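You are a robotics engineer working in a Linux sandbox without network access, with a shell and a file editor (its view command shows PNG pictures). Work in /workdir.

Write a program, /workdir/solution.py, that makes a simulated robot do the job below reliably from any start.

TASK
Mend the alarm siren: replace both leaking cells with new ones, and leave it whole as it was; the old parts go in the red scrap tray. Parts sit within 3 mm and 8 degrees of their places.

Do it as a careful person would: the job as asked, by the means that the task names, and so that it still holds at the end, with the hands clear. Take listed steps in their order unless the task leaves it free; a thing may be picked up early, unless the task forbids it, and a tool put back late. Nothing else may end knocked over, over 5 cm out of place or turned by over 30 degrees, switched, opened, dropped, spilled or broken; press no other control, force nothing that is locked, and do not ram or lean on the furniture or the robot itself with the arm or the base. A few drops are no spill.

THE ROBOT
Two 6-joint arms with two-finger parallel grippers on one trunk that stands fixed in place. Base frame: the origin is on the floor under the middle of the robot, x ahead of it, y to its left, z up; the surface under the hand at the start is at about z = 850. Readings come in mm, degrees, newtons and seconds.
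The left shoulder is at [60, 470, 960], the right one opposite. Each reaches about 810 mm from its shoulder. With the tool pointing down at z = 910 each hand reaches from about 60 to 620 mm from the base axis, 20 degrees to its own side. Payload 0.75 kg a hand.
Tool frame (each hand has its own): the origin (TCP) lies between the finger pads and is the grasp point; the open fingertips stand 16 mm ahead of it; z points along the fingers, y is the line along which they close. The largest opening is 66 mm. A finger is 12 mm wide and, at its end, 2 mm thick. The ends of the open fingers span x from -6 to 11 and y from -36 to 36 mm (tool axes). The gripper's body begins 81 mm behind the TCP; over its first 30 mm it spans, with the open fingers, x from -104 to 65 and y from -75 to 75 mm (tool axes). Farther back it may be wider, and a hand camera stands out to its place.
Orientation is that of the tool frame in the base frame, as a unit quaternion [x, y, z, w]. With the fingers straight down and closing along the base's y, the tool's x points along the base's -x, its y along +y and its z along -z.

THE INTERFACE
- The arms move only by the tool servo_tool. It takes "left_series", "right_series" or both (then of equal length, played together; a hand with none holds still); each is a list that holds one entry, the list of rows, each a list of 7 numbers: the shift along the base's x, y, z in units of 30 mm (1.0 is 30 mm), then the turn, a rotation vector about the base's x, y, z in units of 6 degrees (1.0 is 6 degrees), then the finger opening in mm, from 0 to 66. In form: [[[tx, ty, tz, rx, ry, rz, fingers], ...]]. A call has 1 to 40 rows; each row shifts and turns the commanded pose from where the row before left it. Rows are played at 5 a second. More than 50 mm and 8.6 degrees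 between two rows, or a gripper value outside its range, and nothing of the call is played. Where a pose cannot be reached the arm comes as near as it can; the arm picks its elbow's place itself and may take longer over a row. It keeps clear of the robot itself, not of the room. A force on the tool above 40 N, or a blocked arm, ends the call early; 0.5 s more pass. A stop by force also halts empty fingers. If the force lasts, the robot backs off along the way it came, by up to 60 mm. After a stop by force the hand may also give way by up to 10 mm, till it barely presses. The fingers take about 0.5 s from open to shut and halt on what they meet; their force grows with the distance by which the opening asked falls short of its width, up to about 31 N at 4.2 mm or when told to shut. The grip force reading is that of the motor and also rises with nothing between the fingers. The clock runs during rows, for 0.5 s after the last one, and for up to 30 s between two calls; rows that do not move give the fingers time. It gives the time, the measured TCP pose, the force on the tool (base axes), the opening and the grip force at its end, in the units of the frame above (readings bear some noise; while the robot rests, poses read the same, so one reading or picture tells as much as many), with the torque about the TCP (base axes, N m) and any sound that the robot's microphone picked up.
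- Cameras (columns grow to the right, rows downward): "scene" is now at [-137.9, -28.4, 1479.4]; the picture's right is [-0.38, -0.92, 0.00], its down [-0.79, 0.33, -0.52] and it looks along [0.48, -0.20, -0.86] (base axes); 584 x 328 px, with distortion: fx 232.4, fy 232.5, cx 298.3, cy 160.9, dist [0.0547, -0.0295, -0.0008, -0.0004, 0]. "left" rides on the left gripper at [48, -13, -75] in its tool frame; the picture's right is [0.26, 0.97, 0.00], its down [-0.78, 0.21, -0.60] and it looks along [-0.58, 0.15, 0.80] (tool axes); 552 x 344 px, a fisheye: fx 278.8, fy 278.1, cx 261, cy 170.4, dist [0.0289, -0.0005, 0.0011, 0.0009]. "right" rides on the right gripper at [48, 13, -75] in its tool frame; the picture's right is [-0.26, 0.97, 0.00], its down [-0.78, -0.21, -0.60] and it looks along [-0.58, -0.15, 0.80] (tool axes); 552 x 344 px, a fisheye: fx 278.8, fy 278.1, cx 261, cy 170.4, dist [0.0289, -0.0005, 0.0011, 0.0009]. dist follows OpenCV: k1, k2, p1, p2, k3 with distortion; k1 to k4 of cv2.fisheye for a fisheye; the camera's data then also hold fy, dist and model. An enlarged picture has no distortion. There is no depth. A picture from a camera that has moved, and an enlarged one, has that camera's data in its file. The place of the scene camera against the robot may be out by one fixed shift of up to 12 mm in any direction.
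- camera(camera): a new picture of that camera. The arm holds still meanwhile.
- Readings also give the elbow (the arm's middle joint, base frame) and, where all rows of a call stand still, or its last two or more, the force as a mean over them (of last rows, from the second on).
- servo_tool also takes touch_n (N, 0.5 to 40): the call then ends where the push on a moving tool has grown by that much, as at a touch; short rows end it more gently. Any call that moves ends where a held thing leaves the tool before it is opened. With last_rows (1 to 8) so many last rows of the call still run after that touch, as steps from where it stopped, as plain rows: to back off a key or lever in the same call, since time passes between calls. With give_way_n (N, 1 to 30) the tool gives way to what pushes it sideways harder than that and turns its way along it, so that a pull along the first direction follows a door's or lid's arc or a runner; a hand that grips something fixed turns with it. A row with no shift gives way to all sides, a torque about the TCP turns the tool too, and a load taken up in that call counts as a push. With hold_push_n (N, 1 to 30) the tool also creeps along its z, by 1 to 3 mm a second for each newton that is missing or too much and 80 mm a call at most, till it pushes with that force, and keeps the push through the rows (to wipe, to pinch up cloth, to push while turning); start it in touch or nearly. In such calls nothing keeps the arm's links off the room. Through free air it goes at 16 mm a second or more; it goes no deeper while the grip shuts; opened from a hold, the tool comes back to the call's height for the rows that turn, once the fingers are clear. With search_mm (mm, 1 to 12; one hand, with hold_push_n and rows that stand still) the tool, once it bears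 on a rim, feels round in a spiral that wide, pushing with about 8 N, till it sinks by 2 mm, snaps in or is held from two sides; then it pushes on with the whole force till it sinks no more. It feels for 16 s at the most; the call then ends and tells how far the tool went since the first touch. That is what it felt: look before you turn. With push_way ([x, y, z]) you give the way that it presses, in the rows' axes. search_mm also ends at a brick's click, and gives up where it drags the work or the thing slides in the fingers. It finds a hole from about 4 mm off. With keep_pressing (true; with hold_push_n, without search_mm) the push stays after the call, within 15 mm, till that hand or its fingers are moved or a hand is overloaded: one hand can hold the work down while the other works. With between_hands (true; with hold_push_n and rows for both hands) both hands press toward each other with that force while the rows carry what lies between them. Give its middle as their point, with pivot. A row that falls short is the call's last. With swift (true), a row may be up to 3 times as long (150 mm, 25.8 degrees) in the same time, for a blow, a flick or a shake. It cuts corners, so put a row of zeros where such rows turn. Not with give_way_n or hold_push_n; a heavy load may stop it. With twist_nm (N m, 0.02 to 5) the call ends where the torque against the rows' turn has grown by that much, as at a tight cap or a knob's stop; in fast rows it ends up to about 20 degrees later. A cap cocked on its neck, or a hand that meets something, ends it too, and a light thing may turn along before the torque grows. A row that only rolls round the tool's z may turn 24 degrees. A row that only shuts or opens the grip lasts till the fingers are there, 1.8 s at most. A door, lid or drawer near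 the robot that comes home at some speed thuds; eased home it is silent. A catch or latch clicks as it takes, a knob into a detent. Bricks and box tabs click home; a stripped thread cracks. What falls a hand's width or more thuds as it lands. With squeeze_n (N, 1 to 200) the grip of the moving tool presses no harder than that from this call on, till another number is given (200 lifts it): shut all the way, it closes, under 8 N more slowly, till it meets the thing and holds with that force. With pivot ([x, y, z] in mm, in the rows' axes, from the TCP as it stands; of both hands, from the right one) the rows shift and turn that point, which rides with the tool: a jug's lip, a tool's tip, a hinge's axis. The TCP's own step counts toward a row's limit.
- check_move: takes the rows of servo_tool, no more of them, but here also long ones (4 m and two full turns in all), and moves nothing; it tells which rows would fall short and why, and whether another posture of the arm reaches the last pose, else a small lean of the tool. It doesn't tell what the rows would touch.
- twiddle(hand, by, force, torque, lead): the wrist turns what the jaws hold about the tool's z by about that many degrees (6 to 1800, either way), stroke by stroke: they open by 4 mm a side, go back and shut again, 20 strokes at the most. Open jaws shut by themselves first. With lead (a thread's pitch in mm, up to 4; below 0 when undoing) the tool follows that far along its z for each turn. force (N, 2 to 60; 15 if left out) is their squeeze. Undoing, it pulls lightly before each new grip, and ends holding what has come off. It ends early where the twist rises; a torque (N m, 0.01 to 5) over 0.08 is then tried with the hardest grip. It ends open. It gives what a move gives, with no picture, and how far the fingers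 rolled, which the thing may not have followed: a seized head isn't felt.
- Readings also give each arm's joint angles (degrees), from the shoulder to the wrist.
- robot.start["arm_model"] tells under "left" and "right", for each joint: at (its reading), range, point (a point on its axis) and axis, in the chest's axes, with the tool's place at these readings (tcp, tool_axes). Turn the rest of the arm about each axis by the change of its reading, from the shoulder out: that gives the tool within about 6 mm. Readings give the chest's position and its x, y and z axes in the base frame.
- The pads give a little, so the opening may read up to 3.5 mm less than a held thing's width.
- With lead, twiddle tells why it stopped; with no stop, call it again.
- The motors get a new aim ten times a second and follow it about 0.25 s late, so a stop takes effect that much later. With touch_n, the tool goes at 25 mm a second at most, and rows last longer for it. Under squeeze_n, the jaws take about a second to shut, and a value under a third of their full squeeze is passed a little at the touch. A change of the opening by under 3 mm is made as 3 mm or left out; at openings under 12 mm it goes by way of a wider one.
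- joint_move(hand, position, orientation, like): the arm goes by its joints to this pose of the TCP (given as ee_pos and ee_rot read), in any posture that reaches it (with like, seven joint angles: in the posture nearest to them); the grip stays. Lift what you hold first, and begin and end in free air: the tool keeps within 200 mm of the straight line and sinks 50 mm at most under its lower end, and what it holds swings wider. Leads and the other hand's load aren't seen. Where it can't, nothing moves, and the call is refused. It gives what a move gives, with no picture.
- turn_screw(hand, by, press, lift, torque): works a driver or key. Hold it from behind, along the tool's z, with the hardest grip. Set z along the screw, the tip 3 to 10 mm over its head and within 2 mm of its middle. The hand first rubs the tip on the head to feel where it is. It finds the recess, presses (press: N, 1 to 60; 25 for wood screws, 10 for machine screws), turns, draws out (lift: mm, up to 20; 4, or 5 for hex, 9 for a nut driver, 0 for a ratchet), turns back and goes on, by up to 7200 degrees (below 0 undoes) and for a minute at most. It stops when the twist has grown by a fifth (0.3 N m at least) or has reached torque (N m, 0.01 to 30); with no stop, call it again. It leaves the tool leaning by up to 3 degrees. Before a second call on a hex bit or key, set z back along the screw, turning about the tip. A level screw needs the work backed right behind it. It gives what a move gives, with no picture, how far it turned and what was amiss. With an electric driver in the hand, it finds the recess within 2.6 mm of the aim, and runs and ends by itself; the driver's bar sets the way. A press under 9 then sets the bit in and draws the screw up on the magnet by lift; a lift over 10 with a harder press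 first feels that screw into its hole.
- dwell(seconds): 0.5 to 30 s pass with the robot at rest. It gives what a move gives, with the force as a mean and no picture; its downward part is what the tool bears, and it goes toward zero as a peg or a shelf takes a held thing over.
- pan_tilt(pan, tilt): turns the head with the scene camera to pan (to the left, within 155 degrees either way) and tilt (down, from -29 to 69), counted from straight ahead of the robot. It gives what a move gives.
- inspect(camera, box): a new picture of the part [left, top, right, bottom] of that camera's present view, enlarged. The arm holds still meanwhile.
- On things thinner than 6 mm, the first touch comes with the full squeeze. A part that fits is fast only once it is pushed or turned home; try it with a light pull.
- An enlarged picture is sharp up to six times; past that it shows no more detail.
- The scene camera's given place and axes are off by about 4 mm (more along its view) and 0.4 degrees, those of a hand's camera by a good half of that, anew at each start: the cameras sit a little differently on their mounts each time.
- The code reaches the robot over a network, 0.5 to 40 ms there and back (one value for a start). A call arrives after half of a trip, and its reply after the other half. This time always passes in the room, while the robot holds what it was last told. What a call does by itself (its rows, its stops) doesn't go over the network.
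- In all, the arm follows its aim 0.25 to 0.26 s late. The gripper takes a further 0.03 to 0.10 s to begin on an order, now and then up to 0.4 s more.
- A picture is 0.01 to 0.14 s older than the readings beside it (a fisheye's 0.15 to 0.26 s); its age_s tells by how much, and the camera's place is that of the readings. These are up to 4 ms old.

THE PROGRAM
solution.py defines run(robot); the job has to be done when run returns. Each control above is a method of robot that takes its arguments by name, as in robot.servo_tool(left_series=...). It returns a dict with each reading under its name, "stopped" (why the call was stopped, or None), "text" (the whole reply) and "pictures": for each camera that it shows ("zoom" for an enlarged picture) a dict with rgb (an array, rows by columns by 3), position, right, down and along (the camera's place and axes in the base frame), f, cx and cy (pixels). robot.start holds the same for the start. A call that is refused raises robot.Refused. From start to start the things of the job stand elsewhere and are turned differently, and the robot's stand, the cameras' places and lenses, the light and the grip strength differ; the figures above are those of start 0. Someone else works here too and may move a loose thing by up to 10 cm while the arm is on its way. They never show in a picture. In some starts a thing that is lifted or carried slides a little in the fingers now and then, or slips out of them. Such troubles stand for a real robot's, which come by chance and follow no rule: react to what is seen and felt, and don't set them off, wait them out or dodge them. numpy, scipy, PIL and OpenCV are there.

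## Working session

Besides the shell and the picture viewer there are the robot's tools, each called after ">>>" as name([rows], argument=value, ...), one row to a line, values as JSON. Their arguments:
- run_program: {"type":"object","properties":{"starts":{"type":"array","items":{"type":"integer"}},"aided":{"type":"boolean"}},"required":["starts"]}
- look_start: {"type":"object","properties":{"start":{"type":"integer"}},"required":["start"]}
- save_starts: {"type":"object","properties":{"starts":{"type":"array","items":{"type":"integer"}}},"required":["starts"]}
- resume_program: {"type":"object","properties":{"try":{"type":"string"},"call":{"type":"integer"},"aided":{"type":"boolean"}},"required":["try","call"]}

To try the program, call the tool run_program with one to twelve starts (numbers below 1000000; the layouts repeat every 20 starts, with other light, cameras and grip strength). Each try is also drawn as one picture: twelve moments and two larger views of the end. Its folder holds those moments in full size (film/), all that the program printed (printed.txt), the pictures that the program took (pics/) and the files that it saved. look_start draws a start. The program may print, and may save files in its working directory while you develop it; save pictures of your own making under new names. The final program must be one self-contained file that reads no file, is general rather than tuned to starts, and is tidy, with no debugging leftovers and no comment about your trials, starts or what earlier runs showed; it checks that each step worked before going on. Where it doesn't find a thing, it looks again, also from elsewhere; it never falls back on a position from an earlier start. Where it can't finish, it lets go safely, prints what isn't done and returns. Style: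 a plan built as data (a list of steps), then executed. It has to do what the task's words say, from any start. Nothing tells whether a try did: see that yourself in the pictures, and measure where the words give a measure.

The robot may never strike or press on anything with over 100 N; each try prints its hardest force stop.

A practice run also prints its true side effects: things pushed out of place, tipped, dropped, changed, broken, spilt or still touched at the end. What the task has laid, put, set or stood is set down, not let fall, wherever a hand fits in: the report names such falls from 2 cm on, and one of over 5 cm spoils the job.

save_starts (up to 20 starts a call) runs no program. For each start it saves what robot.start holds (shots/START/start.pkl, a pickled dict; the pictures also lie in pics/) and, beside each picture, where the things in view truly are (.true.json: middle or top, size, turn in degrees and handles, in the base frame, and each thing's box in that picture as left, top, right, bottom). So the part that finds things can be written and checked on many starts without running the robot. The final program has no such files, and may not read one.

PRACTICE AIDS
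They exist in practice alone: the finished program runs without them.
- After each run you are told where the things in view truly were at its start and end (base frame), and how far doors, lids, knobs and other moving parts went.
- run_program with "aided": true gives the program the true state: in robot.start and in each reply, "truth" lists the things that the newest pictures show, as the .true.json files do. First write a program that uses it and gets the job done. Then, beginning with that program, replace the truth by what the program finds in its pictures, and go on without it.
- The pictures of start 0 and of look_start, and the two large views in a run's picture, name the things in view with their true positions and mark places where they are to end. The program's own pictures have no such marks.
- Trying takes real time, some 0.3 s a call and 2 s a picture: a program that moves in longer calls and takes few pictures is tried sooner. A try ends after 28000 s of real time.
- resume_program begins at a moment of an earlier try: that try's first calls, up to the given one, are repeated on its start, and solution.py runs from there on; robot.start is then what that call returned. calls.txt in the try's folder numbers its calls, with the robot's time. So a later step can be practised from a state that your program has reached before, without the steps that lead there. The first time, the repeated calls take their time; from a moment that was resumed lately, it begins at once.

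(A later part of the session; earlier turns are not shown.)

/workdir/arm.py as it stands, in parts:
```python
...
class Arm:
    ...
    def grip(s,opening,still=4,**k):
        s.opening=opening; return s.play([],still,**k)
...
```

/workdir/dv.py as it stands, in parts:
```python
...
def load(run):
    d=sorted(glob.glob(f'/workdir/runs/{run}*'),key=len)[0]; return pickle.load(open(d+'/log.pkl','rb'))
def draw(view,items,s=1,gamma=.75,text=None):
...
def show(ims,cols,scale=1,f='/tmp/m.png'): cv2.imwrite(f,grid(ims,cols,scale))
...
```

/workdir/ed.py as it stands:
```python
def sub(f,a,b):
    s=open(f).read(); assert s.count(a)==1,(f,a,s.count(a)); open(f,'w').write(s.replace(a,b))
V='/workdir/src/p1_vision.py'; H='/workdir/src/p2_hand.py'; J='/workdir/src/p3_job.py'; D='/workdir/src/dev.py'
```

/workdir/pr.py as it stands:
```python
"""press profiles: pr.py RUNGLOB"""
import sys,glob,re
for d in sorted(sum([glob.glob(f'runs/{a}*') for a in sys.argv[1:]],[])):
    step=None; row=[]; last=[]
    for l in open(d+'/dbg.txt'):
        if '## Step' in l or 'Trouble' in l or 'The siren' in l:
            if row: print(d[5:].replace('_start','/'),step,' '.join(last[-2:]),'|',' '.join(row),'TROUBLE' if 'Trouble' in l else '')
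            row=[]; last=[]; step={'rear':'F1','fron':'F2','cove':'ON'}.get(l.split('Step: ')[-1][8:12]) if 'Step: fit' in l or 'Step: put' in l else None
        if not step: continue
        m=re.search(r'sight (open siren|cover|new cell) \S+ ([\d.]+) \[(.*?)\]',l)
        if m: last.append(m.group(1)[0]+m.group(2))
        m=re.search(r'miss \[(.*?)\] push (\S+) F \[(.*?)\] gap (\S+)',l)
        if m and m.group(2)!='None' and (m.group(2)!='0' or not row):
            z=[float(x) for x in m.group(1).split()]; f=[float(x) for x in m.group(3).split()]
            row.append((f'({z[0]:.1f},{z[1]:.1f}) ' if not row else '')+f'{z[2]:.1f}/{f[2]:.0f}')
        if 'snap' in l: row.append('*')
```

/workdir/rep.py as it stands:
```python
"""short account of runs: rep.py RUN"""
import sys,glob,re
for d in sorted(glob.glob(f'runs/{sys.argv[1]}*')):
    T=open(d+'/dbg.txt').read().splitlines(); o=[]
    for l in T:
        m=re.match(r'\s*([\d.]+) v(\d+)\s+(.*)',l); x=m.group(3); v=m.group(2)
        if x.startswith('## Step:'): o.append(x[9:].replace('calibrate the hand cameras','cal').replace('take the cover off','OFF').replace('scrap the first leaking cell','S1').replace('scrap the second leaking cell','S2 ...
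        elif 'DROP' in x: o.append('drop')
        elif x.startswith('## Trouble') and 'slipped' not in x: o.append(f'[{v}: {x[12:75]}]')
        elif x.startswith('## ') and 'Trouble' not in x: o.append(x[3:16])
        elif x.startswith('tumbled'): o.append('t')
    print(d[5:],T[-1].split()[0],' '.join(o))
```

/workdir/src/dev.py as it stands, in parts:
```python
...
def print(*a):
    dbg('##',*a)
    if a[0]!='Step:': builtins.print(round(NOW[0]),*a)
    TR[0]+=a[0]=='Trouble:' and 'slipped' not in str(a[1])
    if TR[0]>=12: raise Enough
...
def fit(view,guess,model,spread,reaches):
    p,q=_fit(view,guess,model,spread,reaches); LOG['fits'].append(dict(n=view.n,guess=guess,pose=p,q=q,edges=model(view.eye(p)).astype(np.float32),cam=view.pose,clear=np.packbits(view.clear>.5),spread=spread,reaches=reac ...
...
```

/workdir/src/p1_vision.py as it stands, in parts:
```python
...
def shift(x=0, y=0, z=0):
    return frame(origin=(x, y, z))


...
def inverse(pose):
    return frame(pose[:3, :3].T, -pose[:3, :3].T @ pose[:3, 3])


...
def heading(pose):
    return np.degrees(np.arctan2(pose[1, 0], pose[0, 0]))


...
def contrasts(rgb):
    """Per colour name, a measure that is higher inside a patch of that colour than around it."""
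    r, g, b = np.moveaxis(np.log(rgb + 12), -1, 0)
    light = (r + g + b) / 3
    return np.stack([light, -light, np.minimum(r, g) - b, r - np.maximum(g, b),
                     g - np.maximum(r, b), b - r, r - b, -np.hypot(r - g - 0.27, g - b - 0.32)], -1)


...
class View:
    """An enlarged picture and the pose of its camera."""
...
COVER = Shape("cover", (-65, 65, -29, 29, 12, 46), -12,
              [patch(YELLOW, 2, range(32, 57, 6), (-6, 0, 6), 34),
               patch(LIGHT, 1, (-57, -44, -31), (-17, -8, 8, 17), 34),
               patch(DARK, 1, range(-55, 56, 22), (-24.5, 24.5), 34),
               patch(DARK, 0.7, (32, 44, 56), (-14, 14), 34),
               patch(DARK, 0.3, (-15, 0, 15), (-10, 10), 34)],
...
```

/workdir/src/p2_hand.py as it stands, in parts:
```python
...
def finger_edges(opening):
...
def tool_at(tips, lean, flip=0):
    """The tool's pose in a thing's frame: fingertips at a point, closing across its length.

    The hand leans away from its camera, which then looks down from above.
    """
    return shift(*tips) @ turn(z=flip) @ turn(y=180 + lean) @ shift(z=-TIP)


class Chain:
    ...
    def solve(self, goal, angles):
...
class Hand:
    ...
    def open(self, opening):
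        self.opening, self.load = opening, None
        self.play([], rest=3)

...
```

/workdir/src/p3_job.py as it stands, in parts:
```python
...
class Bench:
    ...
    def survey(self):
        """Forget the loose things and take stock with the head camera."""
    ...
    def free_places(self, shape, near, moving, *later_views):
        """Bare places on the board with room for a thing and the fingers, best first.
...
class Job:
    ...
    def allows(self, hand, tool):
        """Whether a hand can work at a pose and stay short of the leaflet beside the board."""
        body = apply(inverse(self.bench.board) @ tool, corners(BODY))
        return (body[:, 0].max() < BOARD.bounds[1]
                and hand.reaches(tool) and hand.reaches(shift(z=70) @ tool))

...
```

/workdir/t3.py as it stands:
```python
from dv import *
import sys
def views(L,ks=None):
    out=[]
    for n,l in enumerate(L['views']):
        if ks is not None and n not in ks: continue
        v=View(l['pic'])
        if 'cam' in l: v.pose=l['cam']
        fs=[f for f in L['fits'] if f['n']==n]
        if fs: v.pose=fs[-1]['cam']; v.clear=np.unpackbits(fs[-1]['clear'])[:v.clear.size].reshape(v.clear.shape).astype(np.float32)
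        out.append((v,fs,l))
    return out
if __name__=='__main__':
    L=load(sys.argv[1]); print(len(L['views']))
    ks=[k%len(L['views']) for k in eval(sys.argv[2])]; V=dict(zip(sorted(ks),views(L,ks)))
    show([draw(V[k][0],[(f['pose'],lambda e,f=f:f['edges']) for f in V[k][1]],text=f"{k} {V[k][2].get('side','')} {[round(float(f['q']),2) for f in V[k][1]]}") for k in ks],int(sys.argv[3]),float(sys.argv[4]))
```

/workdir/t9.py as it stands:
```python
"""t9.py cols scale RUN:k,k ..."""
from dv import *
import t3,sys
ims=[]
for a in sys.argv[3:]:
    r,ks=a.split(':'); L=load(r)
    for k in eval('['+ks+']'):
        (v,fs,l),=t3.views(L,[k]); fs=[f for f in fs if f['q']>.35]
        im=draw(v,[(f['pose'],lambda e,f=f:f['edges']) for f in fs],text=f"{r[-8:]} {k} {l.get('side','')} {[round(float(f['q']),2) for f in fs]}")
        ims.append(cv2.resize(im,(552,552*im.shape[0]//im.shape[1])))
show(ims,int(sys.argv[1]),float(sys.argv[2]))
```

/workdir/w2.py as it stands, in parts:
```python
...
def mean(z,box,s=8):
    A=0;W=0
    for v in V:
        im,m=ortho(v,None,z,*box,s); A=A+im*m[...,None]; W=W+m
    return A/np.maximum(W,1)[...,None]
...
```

```bash
cd /workdir && python rep.py 020; python pr.py 020 | cut -c1-150; grep bench runs/020_start221/dbg.txt | head -8 | cut -c1-170; cat > w5.py <<'EOF'
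from dv import *
import sys
for d in sorted(sum([glob.glob(f'runs/{a}*') for a in sys.argv[1:]],[])):
    L=pickle.load(open(d+'/log.pkl','rb')); o={'left':[],'right':[]}
    for f in L['fits']:
        l=L['views'][f['n']]
        if 'side' in l and l['mount'] is None: o[l['side']].append((round(float(f['q']),2),(inverse(f['pose'])@f['cam'])[:3,3]))
    print(d[5:],*[f"{s[0]} {[q for q,_ in v][:7]} d={np.linalg.norm(v[0][1]-v[1][1]):.1f}" for s,v in o.items() if len(v)>1])
EOF
python w5.py 017 019 020; python t9.py 3 0.8 020_start233:2,3,4 020_start221:6,2,4
```

```text
020_start206 396.5 cal@1 OFF@6 S1@12 S1@18 S2@23 S2@29 F1@34 F2@40 ON@46 The siren is 
020_start207 425.9 cal@1 OFF@6 S1@12 S1@18 S2@23 S2@29 [31: the leaking cell is not where it was] S2@32 F1@37 F2@43 ON@49 The siren is 
020_start215 408.4 cal@1 OFF@6 S1@12 S1@18 S2@23 S2@29 F1@34 F2@40 ON@46 The siren is 
020_start219 413.4 cal@1 OFF@9 S1@15 S1@21 [23: the leaking cell is not where it was] S1@24 S2@29 S2@35 F1@40 F2@46 ON@52 The siren is 
020_start221 379.5 cal@1 OFF@6 [6: no hand can bring the cover to its place] OFF@7 [7: no hand can bring the cover to its place] OFF@8 [8: no hand can bring the cover to its place] OFF@9 [9: no hand can bring the cover to its place] OFF@10 [10: no hand can bring the cover to its place] OFF@11 [11: no hand can bring the cover to its place] OFF@12 S1@18 S1@24 S2@29 S2@35 F1@40 F2@46 ON@52 The siren is 
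020_start224 395.1 cal@1 OFF@6 S1@12 S1@18 S2@23 S2@29 F1@34 F2@40 ON@46 The siren is 
020_start233 121.2 cal@1 [7: the left camera does not show the fingertips clearly] cal@8 [14: the left camera does not show the fingertips clearly] cal@15 [21: the left camera does not show the fingertips clearly] cal@22 [28: the left camera does not show the fingertips clearly] cal@29 [35: the left camera does not show the fingertips clearly] cal@36 [42: the left camera does not show the fingertips clearly] cal@43 [49: the left camera does not show the fingertips clearly] cal@50 [56: the left camera does not show the fingertips clearly] Not done: cal
020_start29 341.9 cal@1 OFF@7 S1@13 S1@19 S2@24 F1@31 F2@37 ON@43 The siren is 
020/206 F1 n0.57 o0.89 | (0.7,0.2) 4.1/6 3.8/5 2.7/8 * -0.5/12 
020/206 F2 n0.49 o0.93 | (0.7,-0.8) 4.9/4 3.6/4 * -0.2/6 
020/206 ON c1.0 o0.95 | (-0.3,0.4) 3.4/4 3.0/8 2.9/10 2.7/15 2.4/17 2.2/20 * 1.3/23 
020/207 F1 n0.87 o0.96 | (-1.2,-0.1) 4.3/6 1.6/9 * 0.6/9 
020/207 F2 n0.61 o0.95 | (0.2,0.9) 5.3/3 2.8/6 * 0.2/8 
020/207 ON c1.0 o0.94 | (-0.0,-0.5) 2.5/3 2.4/6 2.3/10 2.1/17 2.1/21 * 1.1/23 
020/215 F1 n0.62 o0.87 | (0.8,0.2) 3.6/5 1.0/7 * -1.0/11 
020/215 F2 n0.52 o0.94 | (0.6,-0.7) 1.9/7 * -0.1/6 
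020/215 ON c1.0 o0.96 | (0.2,0.6) 2.8/6 2.7/11 2.8/9 2.5/14 * 1.3/21 
020/219 F1 n0.64 o0.92 | * 0.7/4 
020/219 F2 n0.56 o0.93 | (0.3,-0.5) 2.9/6 * -0.7/6 
020/219 ON c1.0 o0.96 | (0.0,-0.1) 3.0/5 2.6/11 2.6/10 2.5/15 2.0/21 * 1.3/22 
020/221 F1 n0.66 o0.95 | (-0.1,0.3) 4.0/4 1.6/7 * -1.4/10 
020/221 F2 n0.66 o0.86 | (-0.2,-0.2) 3.2/6 * -0.5/6 
020/221 ON c1.0 o0.9 | (0.0,-0.3) 3.0/3 2.5/5 2.6/10 2.6/13 2.5/18 2.3/21 * 1.1/22 
020/224 F1 n0.66 o0.92 | (1.0,-0.8) 4.3/6 * 1.1/5 
020/224 F2 n0.6 o0.94 | (-0.3,-0.0) 4.2/6 * 0.6/6 
020/224 ON c1.0 o0.93 | (-0.1,-0.5) 2.8/3 2.6/6 2.4/15 2.4/16 2.3/20 2.3/20 * 1.5/26 
020/29 F1 n0.66 o0.92 | (-0.3,1.3) 4.8/6 * 0.3/7 
020/29 F2 n0.59 o0.92 | (-0.1,0.2) 4.0/6 * -1.3/6 
020/29 ON c1.0 o0.9 | (0.1,0.2) 2.6/4 2.4/9 2.1/12 2.0/16 * 0.9/20 
   8.7 v1    bench [388.9, 11.6, 861.5] open False siren None cover [-10, -7, 0] tray [-195, 11, 180] old [] new [[126, -32, -2], [126, 25, -2]]
  22.9 v6    bench [388.9, 11.6, 861.5] open False siren None cover [-10, -7, 0] tray [-195, 11, -1] old [] new [[126, -32, -2], [126, 25, -2]]
  22.9 v7    bench [388.9, 11.6, 861.5] open False siren [-10, -7, 0] cover [-10, -7, 0] tray [-195, 11, 0] old [] new [[126, -32, -2], [126, 25, -2]]
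  22.9 v8    bench [388.9, 11.6, 861.5] open False siren [-10, -7, 0] cover [-10, -7, 0] tray [-195, 11, 180] old [] new [[126, -32, -2], [126, 25, -2]]
  22.9 v9    bench [388.9, 11.6, 861.4] open False siren [-10, -7, 0] cover [-10, -7, 0] tray [-195, 11, 0] old [] new [[126, -32, -2], [126, 25, -2]]
  22.9 v10   bench [388.9, 11.6, 861.5] open False siren [-10, -7, 0] cover [-10, -7, 0] tray [-195, 11, -180] old [] new [[126, -32, -2], [126, 25, -2]]
  22.9 v11   bench [388.9, 11.6, 861.5] open False siren [-10, -7, 0] cover [-10, -7, 0] tray [-195, 11, 0] old [] new [[126, -32, -2], [126, 25, -2]]
  22.9 v12   bench [388.9, 11.6, 861.5] open False siren [-10, -7, 0] cover [-10, -7, 0] tray [-195, 11, 180] old [] new [[126, -32, -1], [126, 25, -2]]
017_start21 l [0.92, 0.56, 0.61, 0.86] d=7.1 r [1.0, 1.0] d=0.3
017_start25 l [0.75, 0.56, 1.0] d=1.7 r [1.0, 0.83, 0.77, 1.0] d=3.4
017_start29 l [0.53, 1.0, 0.83] d=2.2 r [1.0, 1.0] d=0.6
017_start33 l [0.92, 0.77] d=0.2 r [1.0, 1.0] d=0.4
017_start38 l [0.91, 0.64] d=0.6 r [1.0, 1.0] d=0.5
017_start46 l [0.64, 0.77, 0.58, 0.61, 0.62, 0.98] d=1.0 r [1.0, 0.92] d=0.2
017_start52 l [0.86, 0.73] d=0.7 r [1.0, 0.97] d=0.4
017_start67 l [0.89, 0.56, 0.84] d=2.3 r [1.0, 0.92] d=0.2
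017_start74 l [0.61, 0.84, 0.92] d=3.4 r [1.0, 1.0] d=0.3
017_start9 l [0.78, 0.97] d=0.6 r [1.0, 0.91] d=0.4
019_start205 l [0.98, 0.98] d=0.1 r [0.92, 0.81] d=0.2
019_start206 l [1.0, 1.0] d=0.4 r [0.88, 1.0] d=0.5
019_start207 l [0.97, 0.95] d=0.2 r [1.0, 1.0] d=0.2
019_start210 l [1.0, 1.0] d=0.4 r [0.97, 1.0] d=0.3
019_start211 l [0.89, 0.94] d=0.4 r [0.97, 0.83] d=0.2
019_start212 l [0.98, 0.98] d=0.1 r [1.0, 1.0] d=0.1
019_start214 l [1.0, 1.0] d=0.3 r [0.97, 1.0] d=0.3
019_start215 l [1.0, 1.0] d=0.1 r [0.95, 0.97] d=0.3
019_start216 l [0.97, 1.0] d=0.3 r [0.14, 0.2, 1.0, 0.27, 1.0] d=2.6
019_start218 l [1.0, 1.0] d=0.2 r [1.0, 0.91] d=0.2
019_start219 l [1.0, 1.0] d=0.3 r [0.48, 0.95, 1.0] d=10.8
019_start229 l [0.98, 0.98] d=0.2 r [1.0, 0.94] d=0.2
020_start206 l [1.0, 1.0] d=0.3 r [1.0, 1.0] d=0.6
020_start207 l [0.98, 0.95] d=0.4 r [1.0, 0.94] d=0.2
020_start215 l [0.98, 1.0] d=0.3 r [0.97, 0.94] d=0.2
020_start219 l [1.0, 1.0] d=0.3 r [0.5, 0.59, 1.0, 0.62, 1.0] d=3.7
020_start221 l [1.0, 0.98] d=0.6 r [1.0, 0.94] d=0.4
020_start224 l [0.98, 0.97] d=0.4 r [0.86, 1.0] d=0.1
020_start233 l [0.47, 0.55, 0.31, 0.5, 0.48, 0.48, 0.55] d=3.6
020_start29 l [0.92, 0.86] d=0.3 r [1.0, 0.72, 0.97] d=1.6
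```

View /tmp/m.png

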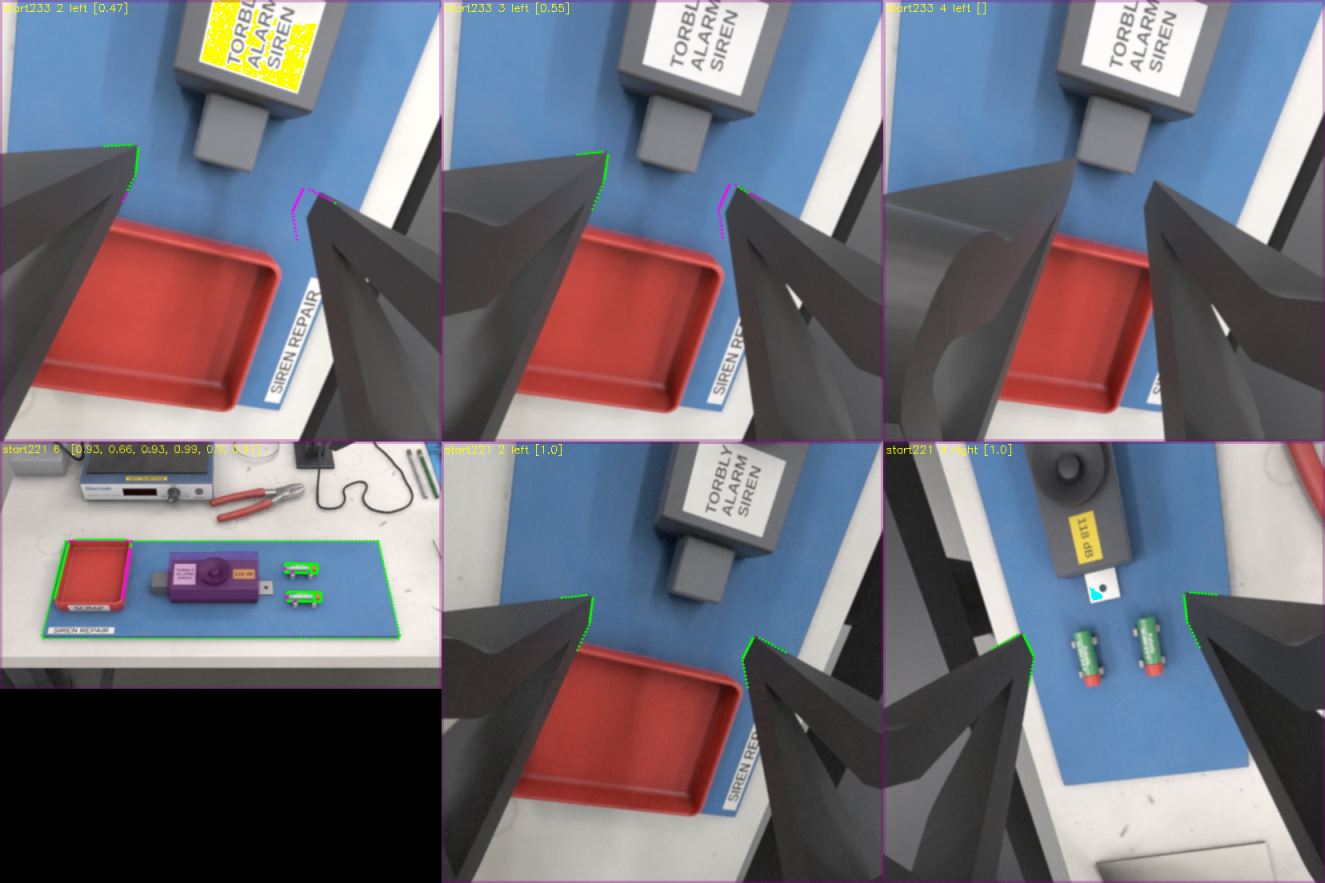

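```bash
cd /workdir && python - <<'EOF'
from ed import *
sub(V,'''    return np.stack([light, -light, np.minimum(r, g) - b, r - np.maximum(g, b),
''','''    return np.stack([light, -light - abs(r - b), np.minimum(r, g) - b, r - np.maximum(g, b),
''')
EOF
cat > w6.py <<'EOF'
from dv import *
exec(open('/workdir/src/p2_hand.py').read())
import sys
for d in sorted(sum([glob.glob(f'runs/{a}*') for a in sys.argv[1:]],[])):
    L=pickle.load(open(d+'/log.pkl','rb')); o={'left':[],'right':[]}
    for l in L['views']:
        if 'side' in l and l['mount'] is None and len(o[l['side']])<6:
            v=View(l['pic']); E=finger_edges(l['gap'])
            t,q=fit(v,l['read'],lambda e:E,(4,4,4,.01,.01,.01),(26,18,12,8,5,3))
            o[l['side']].append((round(float(q),2),(inverse(t)@v.pose)[:3,3]))
    print(d[5:],*[f"{s[0]} {[q for q,_ in v]} {np.linalg.norm([p-np.median([p for _,p in v],0) for _,p in v],axis=1).round(1)}" for s,v in o.items() if len(v)>1])
EOF
python w6.py 017 019 020; awk '$1>=22 && $1<=72' runs/020_start221/dbg.txt | grep -v bench | tail -22 | cut -c1-140 | head -14
```

```text
017_start21 l [1.0, 0.98, 0.97, 0.95] [0.3 0.3 0.2 0.2] r [1.0, 1.0] [0.2 0.2]
017_start25 l [0.75, 0.98, 1.0] [7.8 0.7 0. ] r [1.0, 1.0, 0.97, 1.0] [0.1 0.3 0.6 0.1]
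017_start29 l [0.92, 1.0, 1.0] [0.2 0.1 0.1] r [1.0, 1.0] [0.3 0.3]
017_start33 l [0.91, 1.0] [0.2 0.2] r [1.0, 1.0] [0.2 0.2]
017_start38 l [0.95, 0.95] [0.3 0.3] r [1.0, 1.0] [0.2 0.2]
017_start46 l [0.39, 0.98, 1.0, 0.95, 1.0, 1.0] [6.5 0.2 0.5 0.3 0.1 0.2] r [1.0, 1.0] [0.2 0.2]
017_start52 l [0.97, 1.0] [0.2 0.2] r [1.0, 0.98] [0.2 0.2]
017_start67 l [0.98, 0.94, 1.0] [0.2 0.3 0.2] r [1.0, 0.95] [0.1 0.1]
017_start74 l [0.77, 0.98, 1.0] [3.5 0.2 0.1] r [1.0, 1.0] [0.1 0.1]
017_start9 l [0.86, 0.97] [0.1 0.1] r [1.0, 1.0] [0.2 0.2]
019_start205 l [1.0, 1.0] [0. 0.] r [0.92, 0.97] [0.1 0.1]
019_start206 l [1.0, 1.0] [0.2 0.2] r [0.86, 1.0] [0.2 0.2]
019_start207 l [1.0, 1.0] [0.1 0.1] r [1.0, 1.0] [0.1 0.1]
019_start210 l [1.0, 1.0] [0.2 0.2] r [0.97, 1.0] [0.2 0.2]
019_start211 l [0.98, 1.0] [0.2 0.2] r [0.97, 0.95] [0.1 0.1]
019_start212 l [1.0, 1.0] [0.1 0.1] r [1.0, 1.0] [0. 0.]
019_start214 l [1.0, 1.0] [0.1 0.1] r [0.97, 1.0] [0.1 0.1]
019_start215 l [1.0, 1.0] [0.1 0.1] r [0.95, 1.0] [0.1 0.1]
019_start216 l [1.0, 1.0] [0.1 0.1] r [0.34, 1.0, 1.0, 0.25, 1.0] [4.  0.4 0.3 6.4 0.5]
019_start218 l [1.0, 1.0] [0.1 0.1] r [1.0, 0.97] [0.1 0.1]
019_start219 l [1.0, 1.0] [0.1 0.1] r [0.36, 1.0, 1.0] [7.5 0.3 0. ]
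019_start229 l [1.0, 1.0] [0.1 0.1] r [1.0, 0.98] [0.1 0.1]
020_start206 l [1.0, 1.0] [0.2 0.2] r [0.86, 1.0] [0.2 0.2]
020_start207 l [1.0, 1.0] [0.2 0.2] r [1.0, 1.0] [0.1 0.1]
020_start215 l [1.0, 1.0] [0.1 0.1] r [0.97, 1.0] [0.1 0.1]
020_start219 l [1.0, 1.0] [0.1 0.1] r [0.36, 0.53, 1.0, 0.62, 1.0] [0.8 1.8 6.8 0.  6.9]
020_start221 l [1.0, 1.0] [0.3 0.3] r [1.0, 1.0] [0.2 0.2]
020_start224 l [1.0, 1.0] [0.2 0.2] r [0.86, 1.0] [0.1 0.1]
020_start233 l [0.5, 0.62, 0.62, 0.5, 0.64, 0.41] [1.2 2.3 1.1 0.6 2.  1.4]
020_start29 l [0.97, 1.0] [0.2 0.2] r [1.0, 0.77, 1.0] [0.2 0.9 0. ]
  42.4 v16   sight cover (0,) 1.0 [-0.7, -0.8, 0.6, 0.3, 0.0, 0.6]
  42.4 v16    error right [17.53 -0.44  5.13  0.82  2.67  1.51]
  43.6 v16      mv r tips [-15.3  -7.   41. ] miss [ 0.3  0.4 -2.2 -0.3 -0.1 -0.4] push None F [ 4.6  6.9 -0.3] gap 66.0
  44.7 v16      mv r tips [-15.3  -7.   31. ] miss [ 0.8  0.5  0.4  0.1  0.1 -0.4] push None F [1.3 2.  1.9] gap 66.0
  45.8 v16      mv r tips [-15.3  -7.   26. ] miss [ 1.   0.7  0.5  0.2  0.1 -0.5] push None F [0.8 0.8 1.8] gap 66.0
  46.9 v16      mv r tips [-15.3  -7.   21. ] miss [ 0.2 -0.  -0.5 -0.2 -0.3  0.1] push None F [-4.4 -5.9 -0.2] gap 66.0
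  48.0 v16      mv r tips [-15.3  -7.   17. ] miss [ 0.2  0.1 -0.5 -0.1  0.   0.2] push None F [1.6 1.9 1.3] gap 66.0
  49.4 v16    shut right 57.1 32.2
  50.5 v16     ! heard: pop
  50.5 v16      mv r tips [-15.1  -7.3  17.4] miss [-0.7  0.5  2.9  0.2  0.2  0. ] push 4 F [-0.5 -1.  -5.5] gap 57.1
  52.0 v16      mv r tips [-15.9  -6.7  44.7] miss [-0.3 -1.3 -3.7 -0.3 -0.2  0.6] push None F [ 0.3  0.2 -3.7] gap 57.1
  56.4 v16      mv l tips [-86.6  -5.6  66.2] miss [-0.5 -0.7 -2.3 -0.2  0.4 -0.2] push None F [ 0.3 -0.2 -2.6] gap 38.4
  58.9 v16      mv l tips [-320.   -0.  200.] miss [ 5.8 -0.8  6.2  1.  -2.1 -1.3] push None F [-0.1 -0.4 -2.5] gap 38.4
  58.9 v17   sight cover () 1.0 [-0.0, -0.4, -0.1, -0.2, 0.1, 0.3]
```

```bash
cd /workdir && cat > w7.py <<'EOF'
from dv import *
exec(open('/workdir/src/p2_hand.py').read())
ims=[]
for r,ks in (('020_start233',(2,3,4)),('020_start219',(4,5,6))):
    L=load(r)
    for k in ks:
        l=L['views'][k]; v=View(l['pic']); E=finger_edges(l['gap'])
        best=[]
        for dx in (0,-5,5):
          for dy in (0,-5,5):
            t,q=fit(v,l['read']@shift(dx,dy),lambda e:E,(4,4,4,.01,.01,.01),(26,18,12,8,5,3)); best.append((round(float(q),2),dx,dy,(inverse(l['read'])@t)[:3,3].round(1).tolist()))
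        print(r,k,l['gap'],sorted(best)[::-1][:3],[b[0] for b in best])
        v.rgb=np.clip(v.rgb,0,255); ims.append(draw(v,[(l['read'],lambda e:E)],text=f'{r} {k}'))
show(ims,3,.8)
EOF
python w7.py
```

```text
020_start233 2 56.0 [(1.0, 5, 0, [7.9, -0.0, -7.2]), (0.64, 5, -5, [7.0, -0.5, -4.7]), (0.5, 0, 0, [4.7, -1.5, 0.8])] [0.5, 0.44, 0.41, 0.25, 0.2, 0.38, 1.0, 0.64, 0.42]
020_start233 3 40.0 [(1.0, 5, 5, [7.6, 0.3, -7.3]), (1.0, 5, 0, [7.6, 0.3, -7.3]), (0.64, 5, -5, [6.4, 0.0, -3.9])] [0.62, 0.55, 0.39, 0.17, 0.12, 0.41, 1.0, 0.64, 1.0]
020_start233 4 24.0 [(1.0, 5, 5, [7.8, 0.2, -6.8]), (1.0, 5, 0, [7.8, 0.2, -6.8]), (1.0, 5, -5, [7.8, 0.2, -6.8])] [0.62, 0.62, 1.0, 0.36, 0.2, 0.27, 1.0, 1.0, 1.0]
020_start219 4 56.0 [(0.94, 5, 5, [8.0, 3.9, -3.8]), (0.94, 5, 0, [8.0, 3.9, -3.8]), (0.94, 0, 5, [7.9, 3.9, -3.8])] [0.36, 0.3, 0.94, 0.31, 0.31, 0.28, 0.94, 0.23, 0.94]
020_start219 5 40.0 [(1.0, 5, 5, [7.8, 4.1, -4.2]), (1.0, 5, 0, [7.8, 4.1, -4.2]), (1.0, 5, -5, [7.8, 4.1, -4.2])] [0.53, 0.45, 1.0, 0.28, 0.3, 0.19, 1.0, 1.0, 1.0]
020_start219 6 24.0 [(1.0, 5, 5, [7.5, 3.6, -3.7]), (1.0, 5, 0, [7.5, 3.6, -3.7]), (1.0, 0, 5, [7.5, 3.6, -3.7])] [1.0, 0.31, 1.0, 0.17, 0.12, 0.19, 1.0, 0.31, 1.0]
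```

View /tmp/m.png

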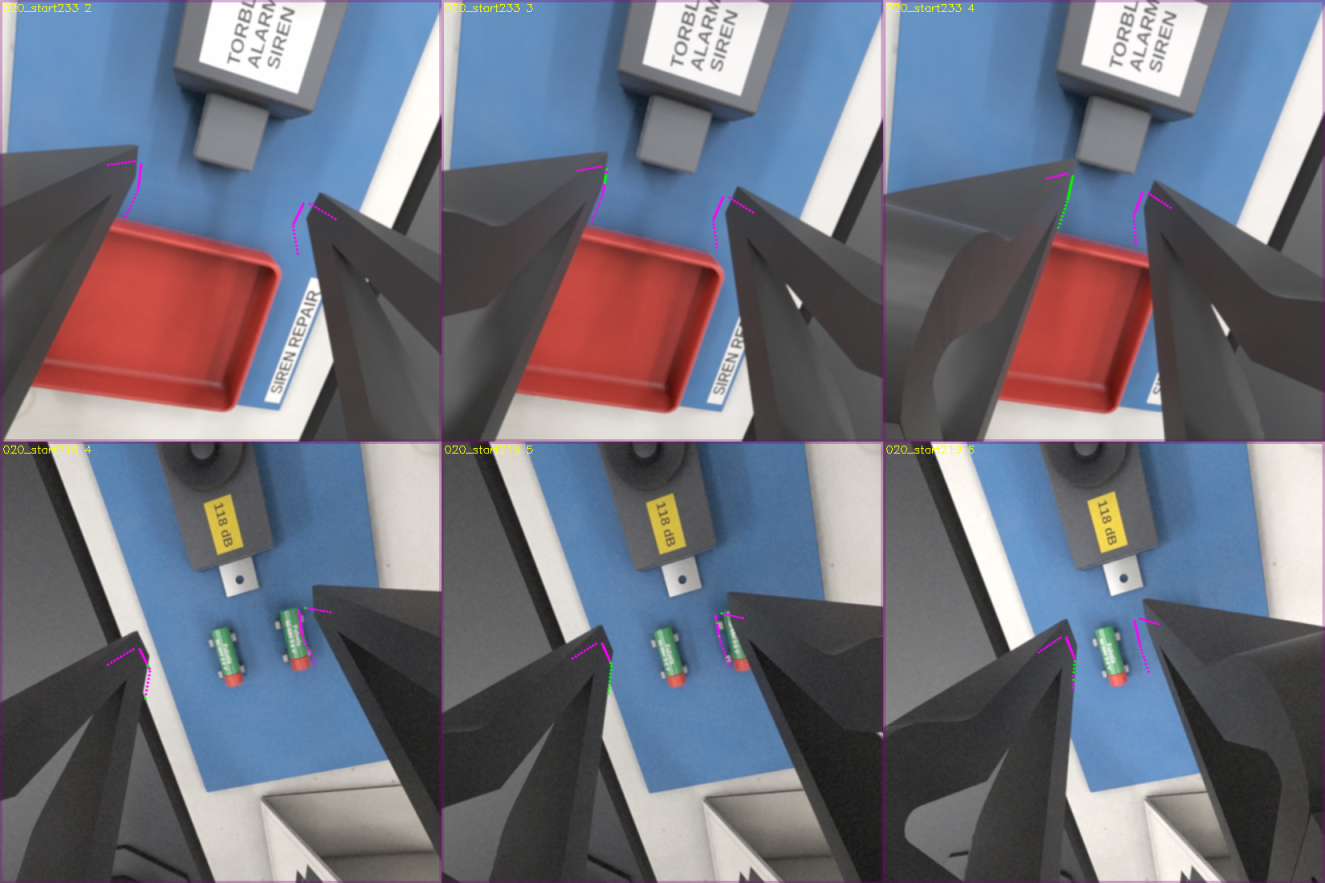

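```bash
cd /workdir && cat > w8.py <<'EOF'
from dv import *
exec(open('/workdir/src/p2_hand.py').read())
import sys,collections
O=collections.defaultdict(list); Q=collections.defaultdict(list)
for d in sorted(sum([glob.glob(f'runs/{a}*') for a in sys.argv[1:]],[])):
    L=pickle.load(open(d+'/log.pkl','rb')); n=collections.Counter()
    for l in L['views']:
        if 'side' in l and l['mount'] is None and n[l['side']]<3:
            n[l['side']]+=1; v=View(l['pic']); E=finger_edges(l['gap'])
            f=lambda g,s,r=(26,18,12,8,5,3):fit(v,l['read']@shift(*g),lambda e:E,(s,s,s,.01,.01,.01),r)
            Q['s4'].append(f((0,0,0),4)[1]); Q['s10'].append(f((0,0,0),10)[1]); Q['s10 wide'].append(f((0,0,0),10,(36,26,18,12,8,5,3))[1])
            fs=[f(g,10) for g in ((0,0,0),(5,0,0),(-5,0,0),(0,5,0),(0,-5,0))]; t,q=max(fs,key=lambda x:x[1]); Q['multi'].append(q)
            if q>.85: O[d[-3:],l['side']].append((inverse(l['read'])@t)[:3,3])
for k,v in Q.items(): print(k,len(v),np.percentile(v,[0,2,5,10,20]).round(2))
for s in ('left','right'):
    A=np.array([np.mean(v,0) for k,v in O.items() if k[1]==s]); print(s,len(A),A.mean(0),A.std(0),A.min(0),A.max(0))
print('spread',np.percentile([np.linalg.norm(v[0]-v[1]) for v in O.values() if len(v)>1],[50,90,100]))
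EOF
python w8.py 016 017 018 019 020
```

```text
s4 190 [0.34 0.48 0.76 0.86 0.95]
s10 190 [0.73 0.77 0.86 0.92 0.97]
s10 wide 190 [0.73 0.77 0.82 0.92 0.95]
multi 190 [0.78 0.86 0.86 0.94 0.97]
left 36 [3.44 0.12 0.1 ] [2.27 1.34 2.79] [-2.13 -2.96 -7.12] [7.73 2.53 6.82]
right 35 [ 3.59  0.41 -1.09] [1.95 1.93 2.42] [-0.25 -4.73 -6.21] [7.67 3.94 4.74]
spread [0.38 0.62 0.92]
```

```bash
cd /workdir && cat u9.py | head -30; cat > w9.py <<'EOF'
import pickle,glob,sys
src=''.join(open(f'/workdir/src/{n}.py').read() for n in ('p1_vision','p2_hand','p3_job')); exec(src)
np.set_printoptions(precision=1,suppress=True)
run,k=sys.argv[1],int(sys.argv[2]); L=pickle.load(open(glob.glob(f'runs/{run}')[0]+'/log.pkl','rb'))
class R:
    start=pickle.load(open(sorted(glob.glob('shots/*/start.pkl'))[0],'rb'))
    def inspect(s,**a): return {'pictures':{'zoom':L['views'][k]['pic']}}
j=Job(R()); b=j.bench; b.board=[f for f in L['fits'] if f['n']==k][0]['pose']; b.survey(); b.siren=b.cover.copy()
P=b.free_places(COVER,b.siren,b.cover); hold=tool_at(COVER.grip.tips,20)
print('pick',j.allows(j.right,b.cover@hold))
for p in P[:12]:
    q=inverse(b.board)@p; t=p@hold
    print(q[:2,3],round(heading(q)),j.allows(j.right,t),j.right.chain.solve(t,j.right.chain.home+(0,0,0,0,0,(heading(t)%360-180)*j.right.chain.axes[-1,2])),j.right.chain.solve(shift(z=70)@t,j.right.chain.home+(0,0,0,0,0,(heading(t)%360-180)*j.right.chain.axes[-1,2])))
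EOF
python w9.py 020_start221 6
```

```text
from dv import *
import sys
exec(open('/workdir/src/p2_hand.py').read()); exec(open('/workdir/src/p3_job.py').read())
class Rb:
    def __init__(s,start): s.start=start
    def inspect(s,**k): return dict(pictures=dict(zoom=s.pic))
    def pan_tilt(s,**k): pass
    def camera(s,**k): return s.start
for run in sys.argv[1:]:
    L=load(run); print('==',run); n0=int(run.split('start')[1])%20
    rb=Rb(pickle.load(open(f'shots/{n0}/start.pkl','rb'))); j=Job(rb); b=j.bench
    hv=[n for n,l in enumerate(L['views']) if 'side' not in l and n>0]
    b.board=[f['pose'] for f in L['fits'] if f['n']==hv[0]][0]
    r=lambda p:None if p is None else [round(x) for x in (*(inverse(b.board)@p)[:2,3],heading(inverse(b.board)@p))]
    for n in hv:
        rb.pic=L['views'][n]['pic']; b.survey()
        if not b.open and b.cover is not None: b.siren=b.cover.copy()
        print(n,b.open,'siren',r(b.siren),'cover',r(b.cover),'tray',r(b.tray),'old',[r(c) for c in b.old],'new',[r(c) for c in b.new])
        if n==hv[0]: print('   park',[r(p) for p in b.free_places(COVER,b.siren,b.cover)[:3]],'rests',[r(j.aloft(h,*RESTS[h.side])) for h in j.hands],[r(j.aloft(h,x,z,y)) for h in j.hands for x,z,y in((LOOKOUTS[h.side][0],160,60),(LOOKOUTS[h.side][1],130,0))])
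pick True
[-14.  68.] 0 False [ 47.1  56.5  34.7  14.1  74.3 134.7] None
[-56.  68.] 0 False None None
[180.  78.] -30 False [ 33.   24.5  93.   12.8  45.2 145. ] [ 33.   19.5  86.6  10.9  56.4 148.1]
[208. -70.] 30 False [ 36.   11.5 113.6  24.5  55.3  81.6] [ 36.    5.1 107.2  21.7  67.1  87.3]
[216.  58.] -30 False [ 30.3  18.7 102.6  14.8  42.1 140.4] [ 30.3  13.   96.3  12.3  53.7 144.2]
[218.  78.] 30 False [24.8 31.9 80.3 21.2 71.  77. ] [24.8 27.8 73.4 20.2 81.3 81. ]
[188.  76.] -60 False [ 36.8  22.4  96.5  -3.4  41.2 188.8] [ 36.8  17.2  90.1  -2.8  52.7 187.9]
[196. -70.] 60 False [ 38.2  18.2 103.3  20.1  67.5  58.7] [38.2 12.6 97.  18.9 78.8 62.9]
[210.  40.] -60 False [ 37.4  15.7 107.3  -4.1  37.2 190. ] [ 37.4   9.8 101.   -3.2  49.4 188.8]
[216. -34.] 60 False [33.1 21.1 98.7 18.9 70.6 54.9] [33.1 15.7 92.4 18.  81.7 58.7]
[206.  -6.] -90 False [ 47.3  13.3 110.9 -21.3  43.8 240.9] [ 47.3   7.1 104.6 -17.7  55.6 235.4]
[206.  -6.] 90 False [35.1 30.6 82.7 11.4 83.5 31.9] [35.1 26.3 75.9 11.3 94.4 34.1]
```

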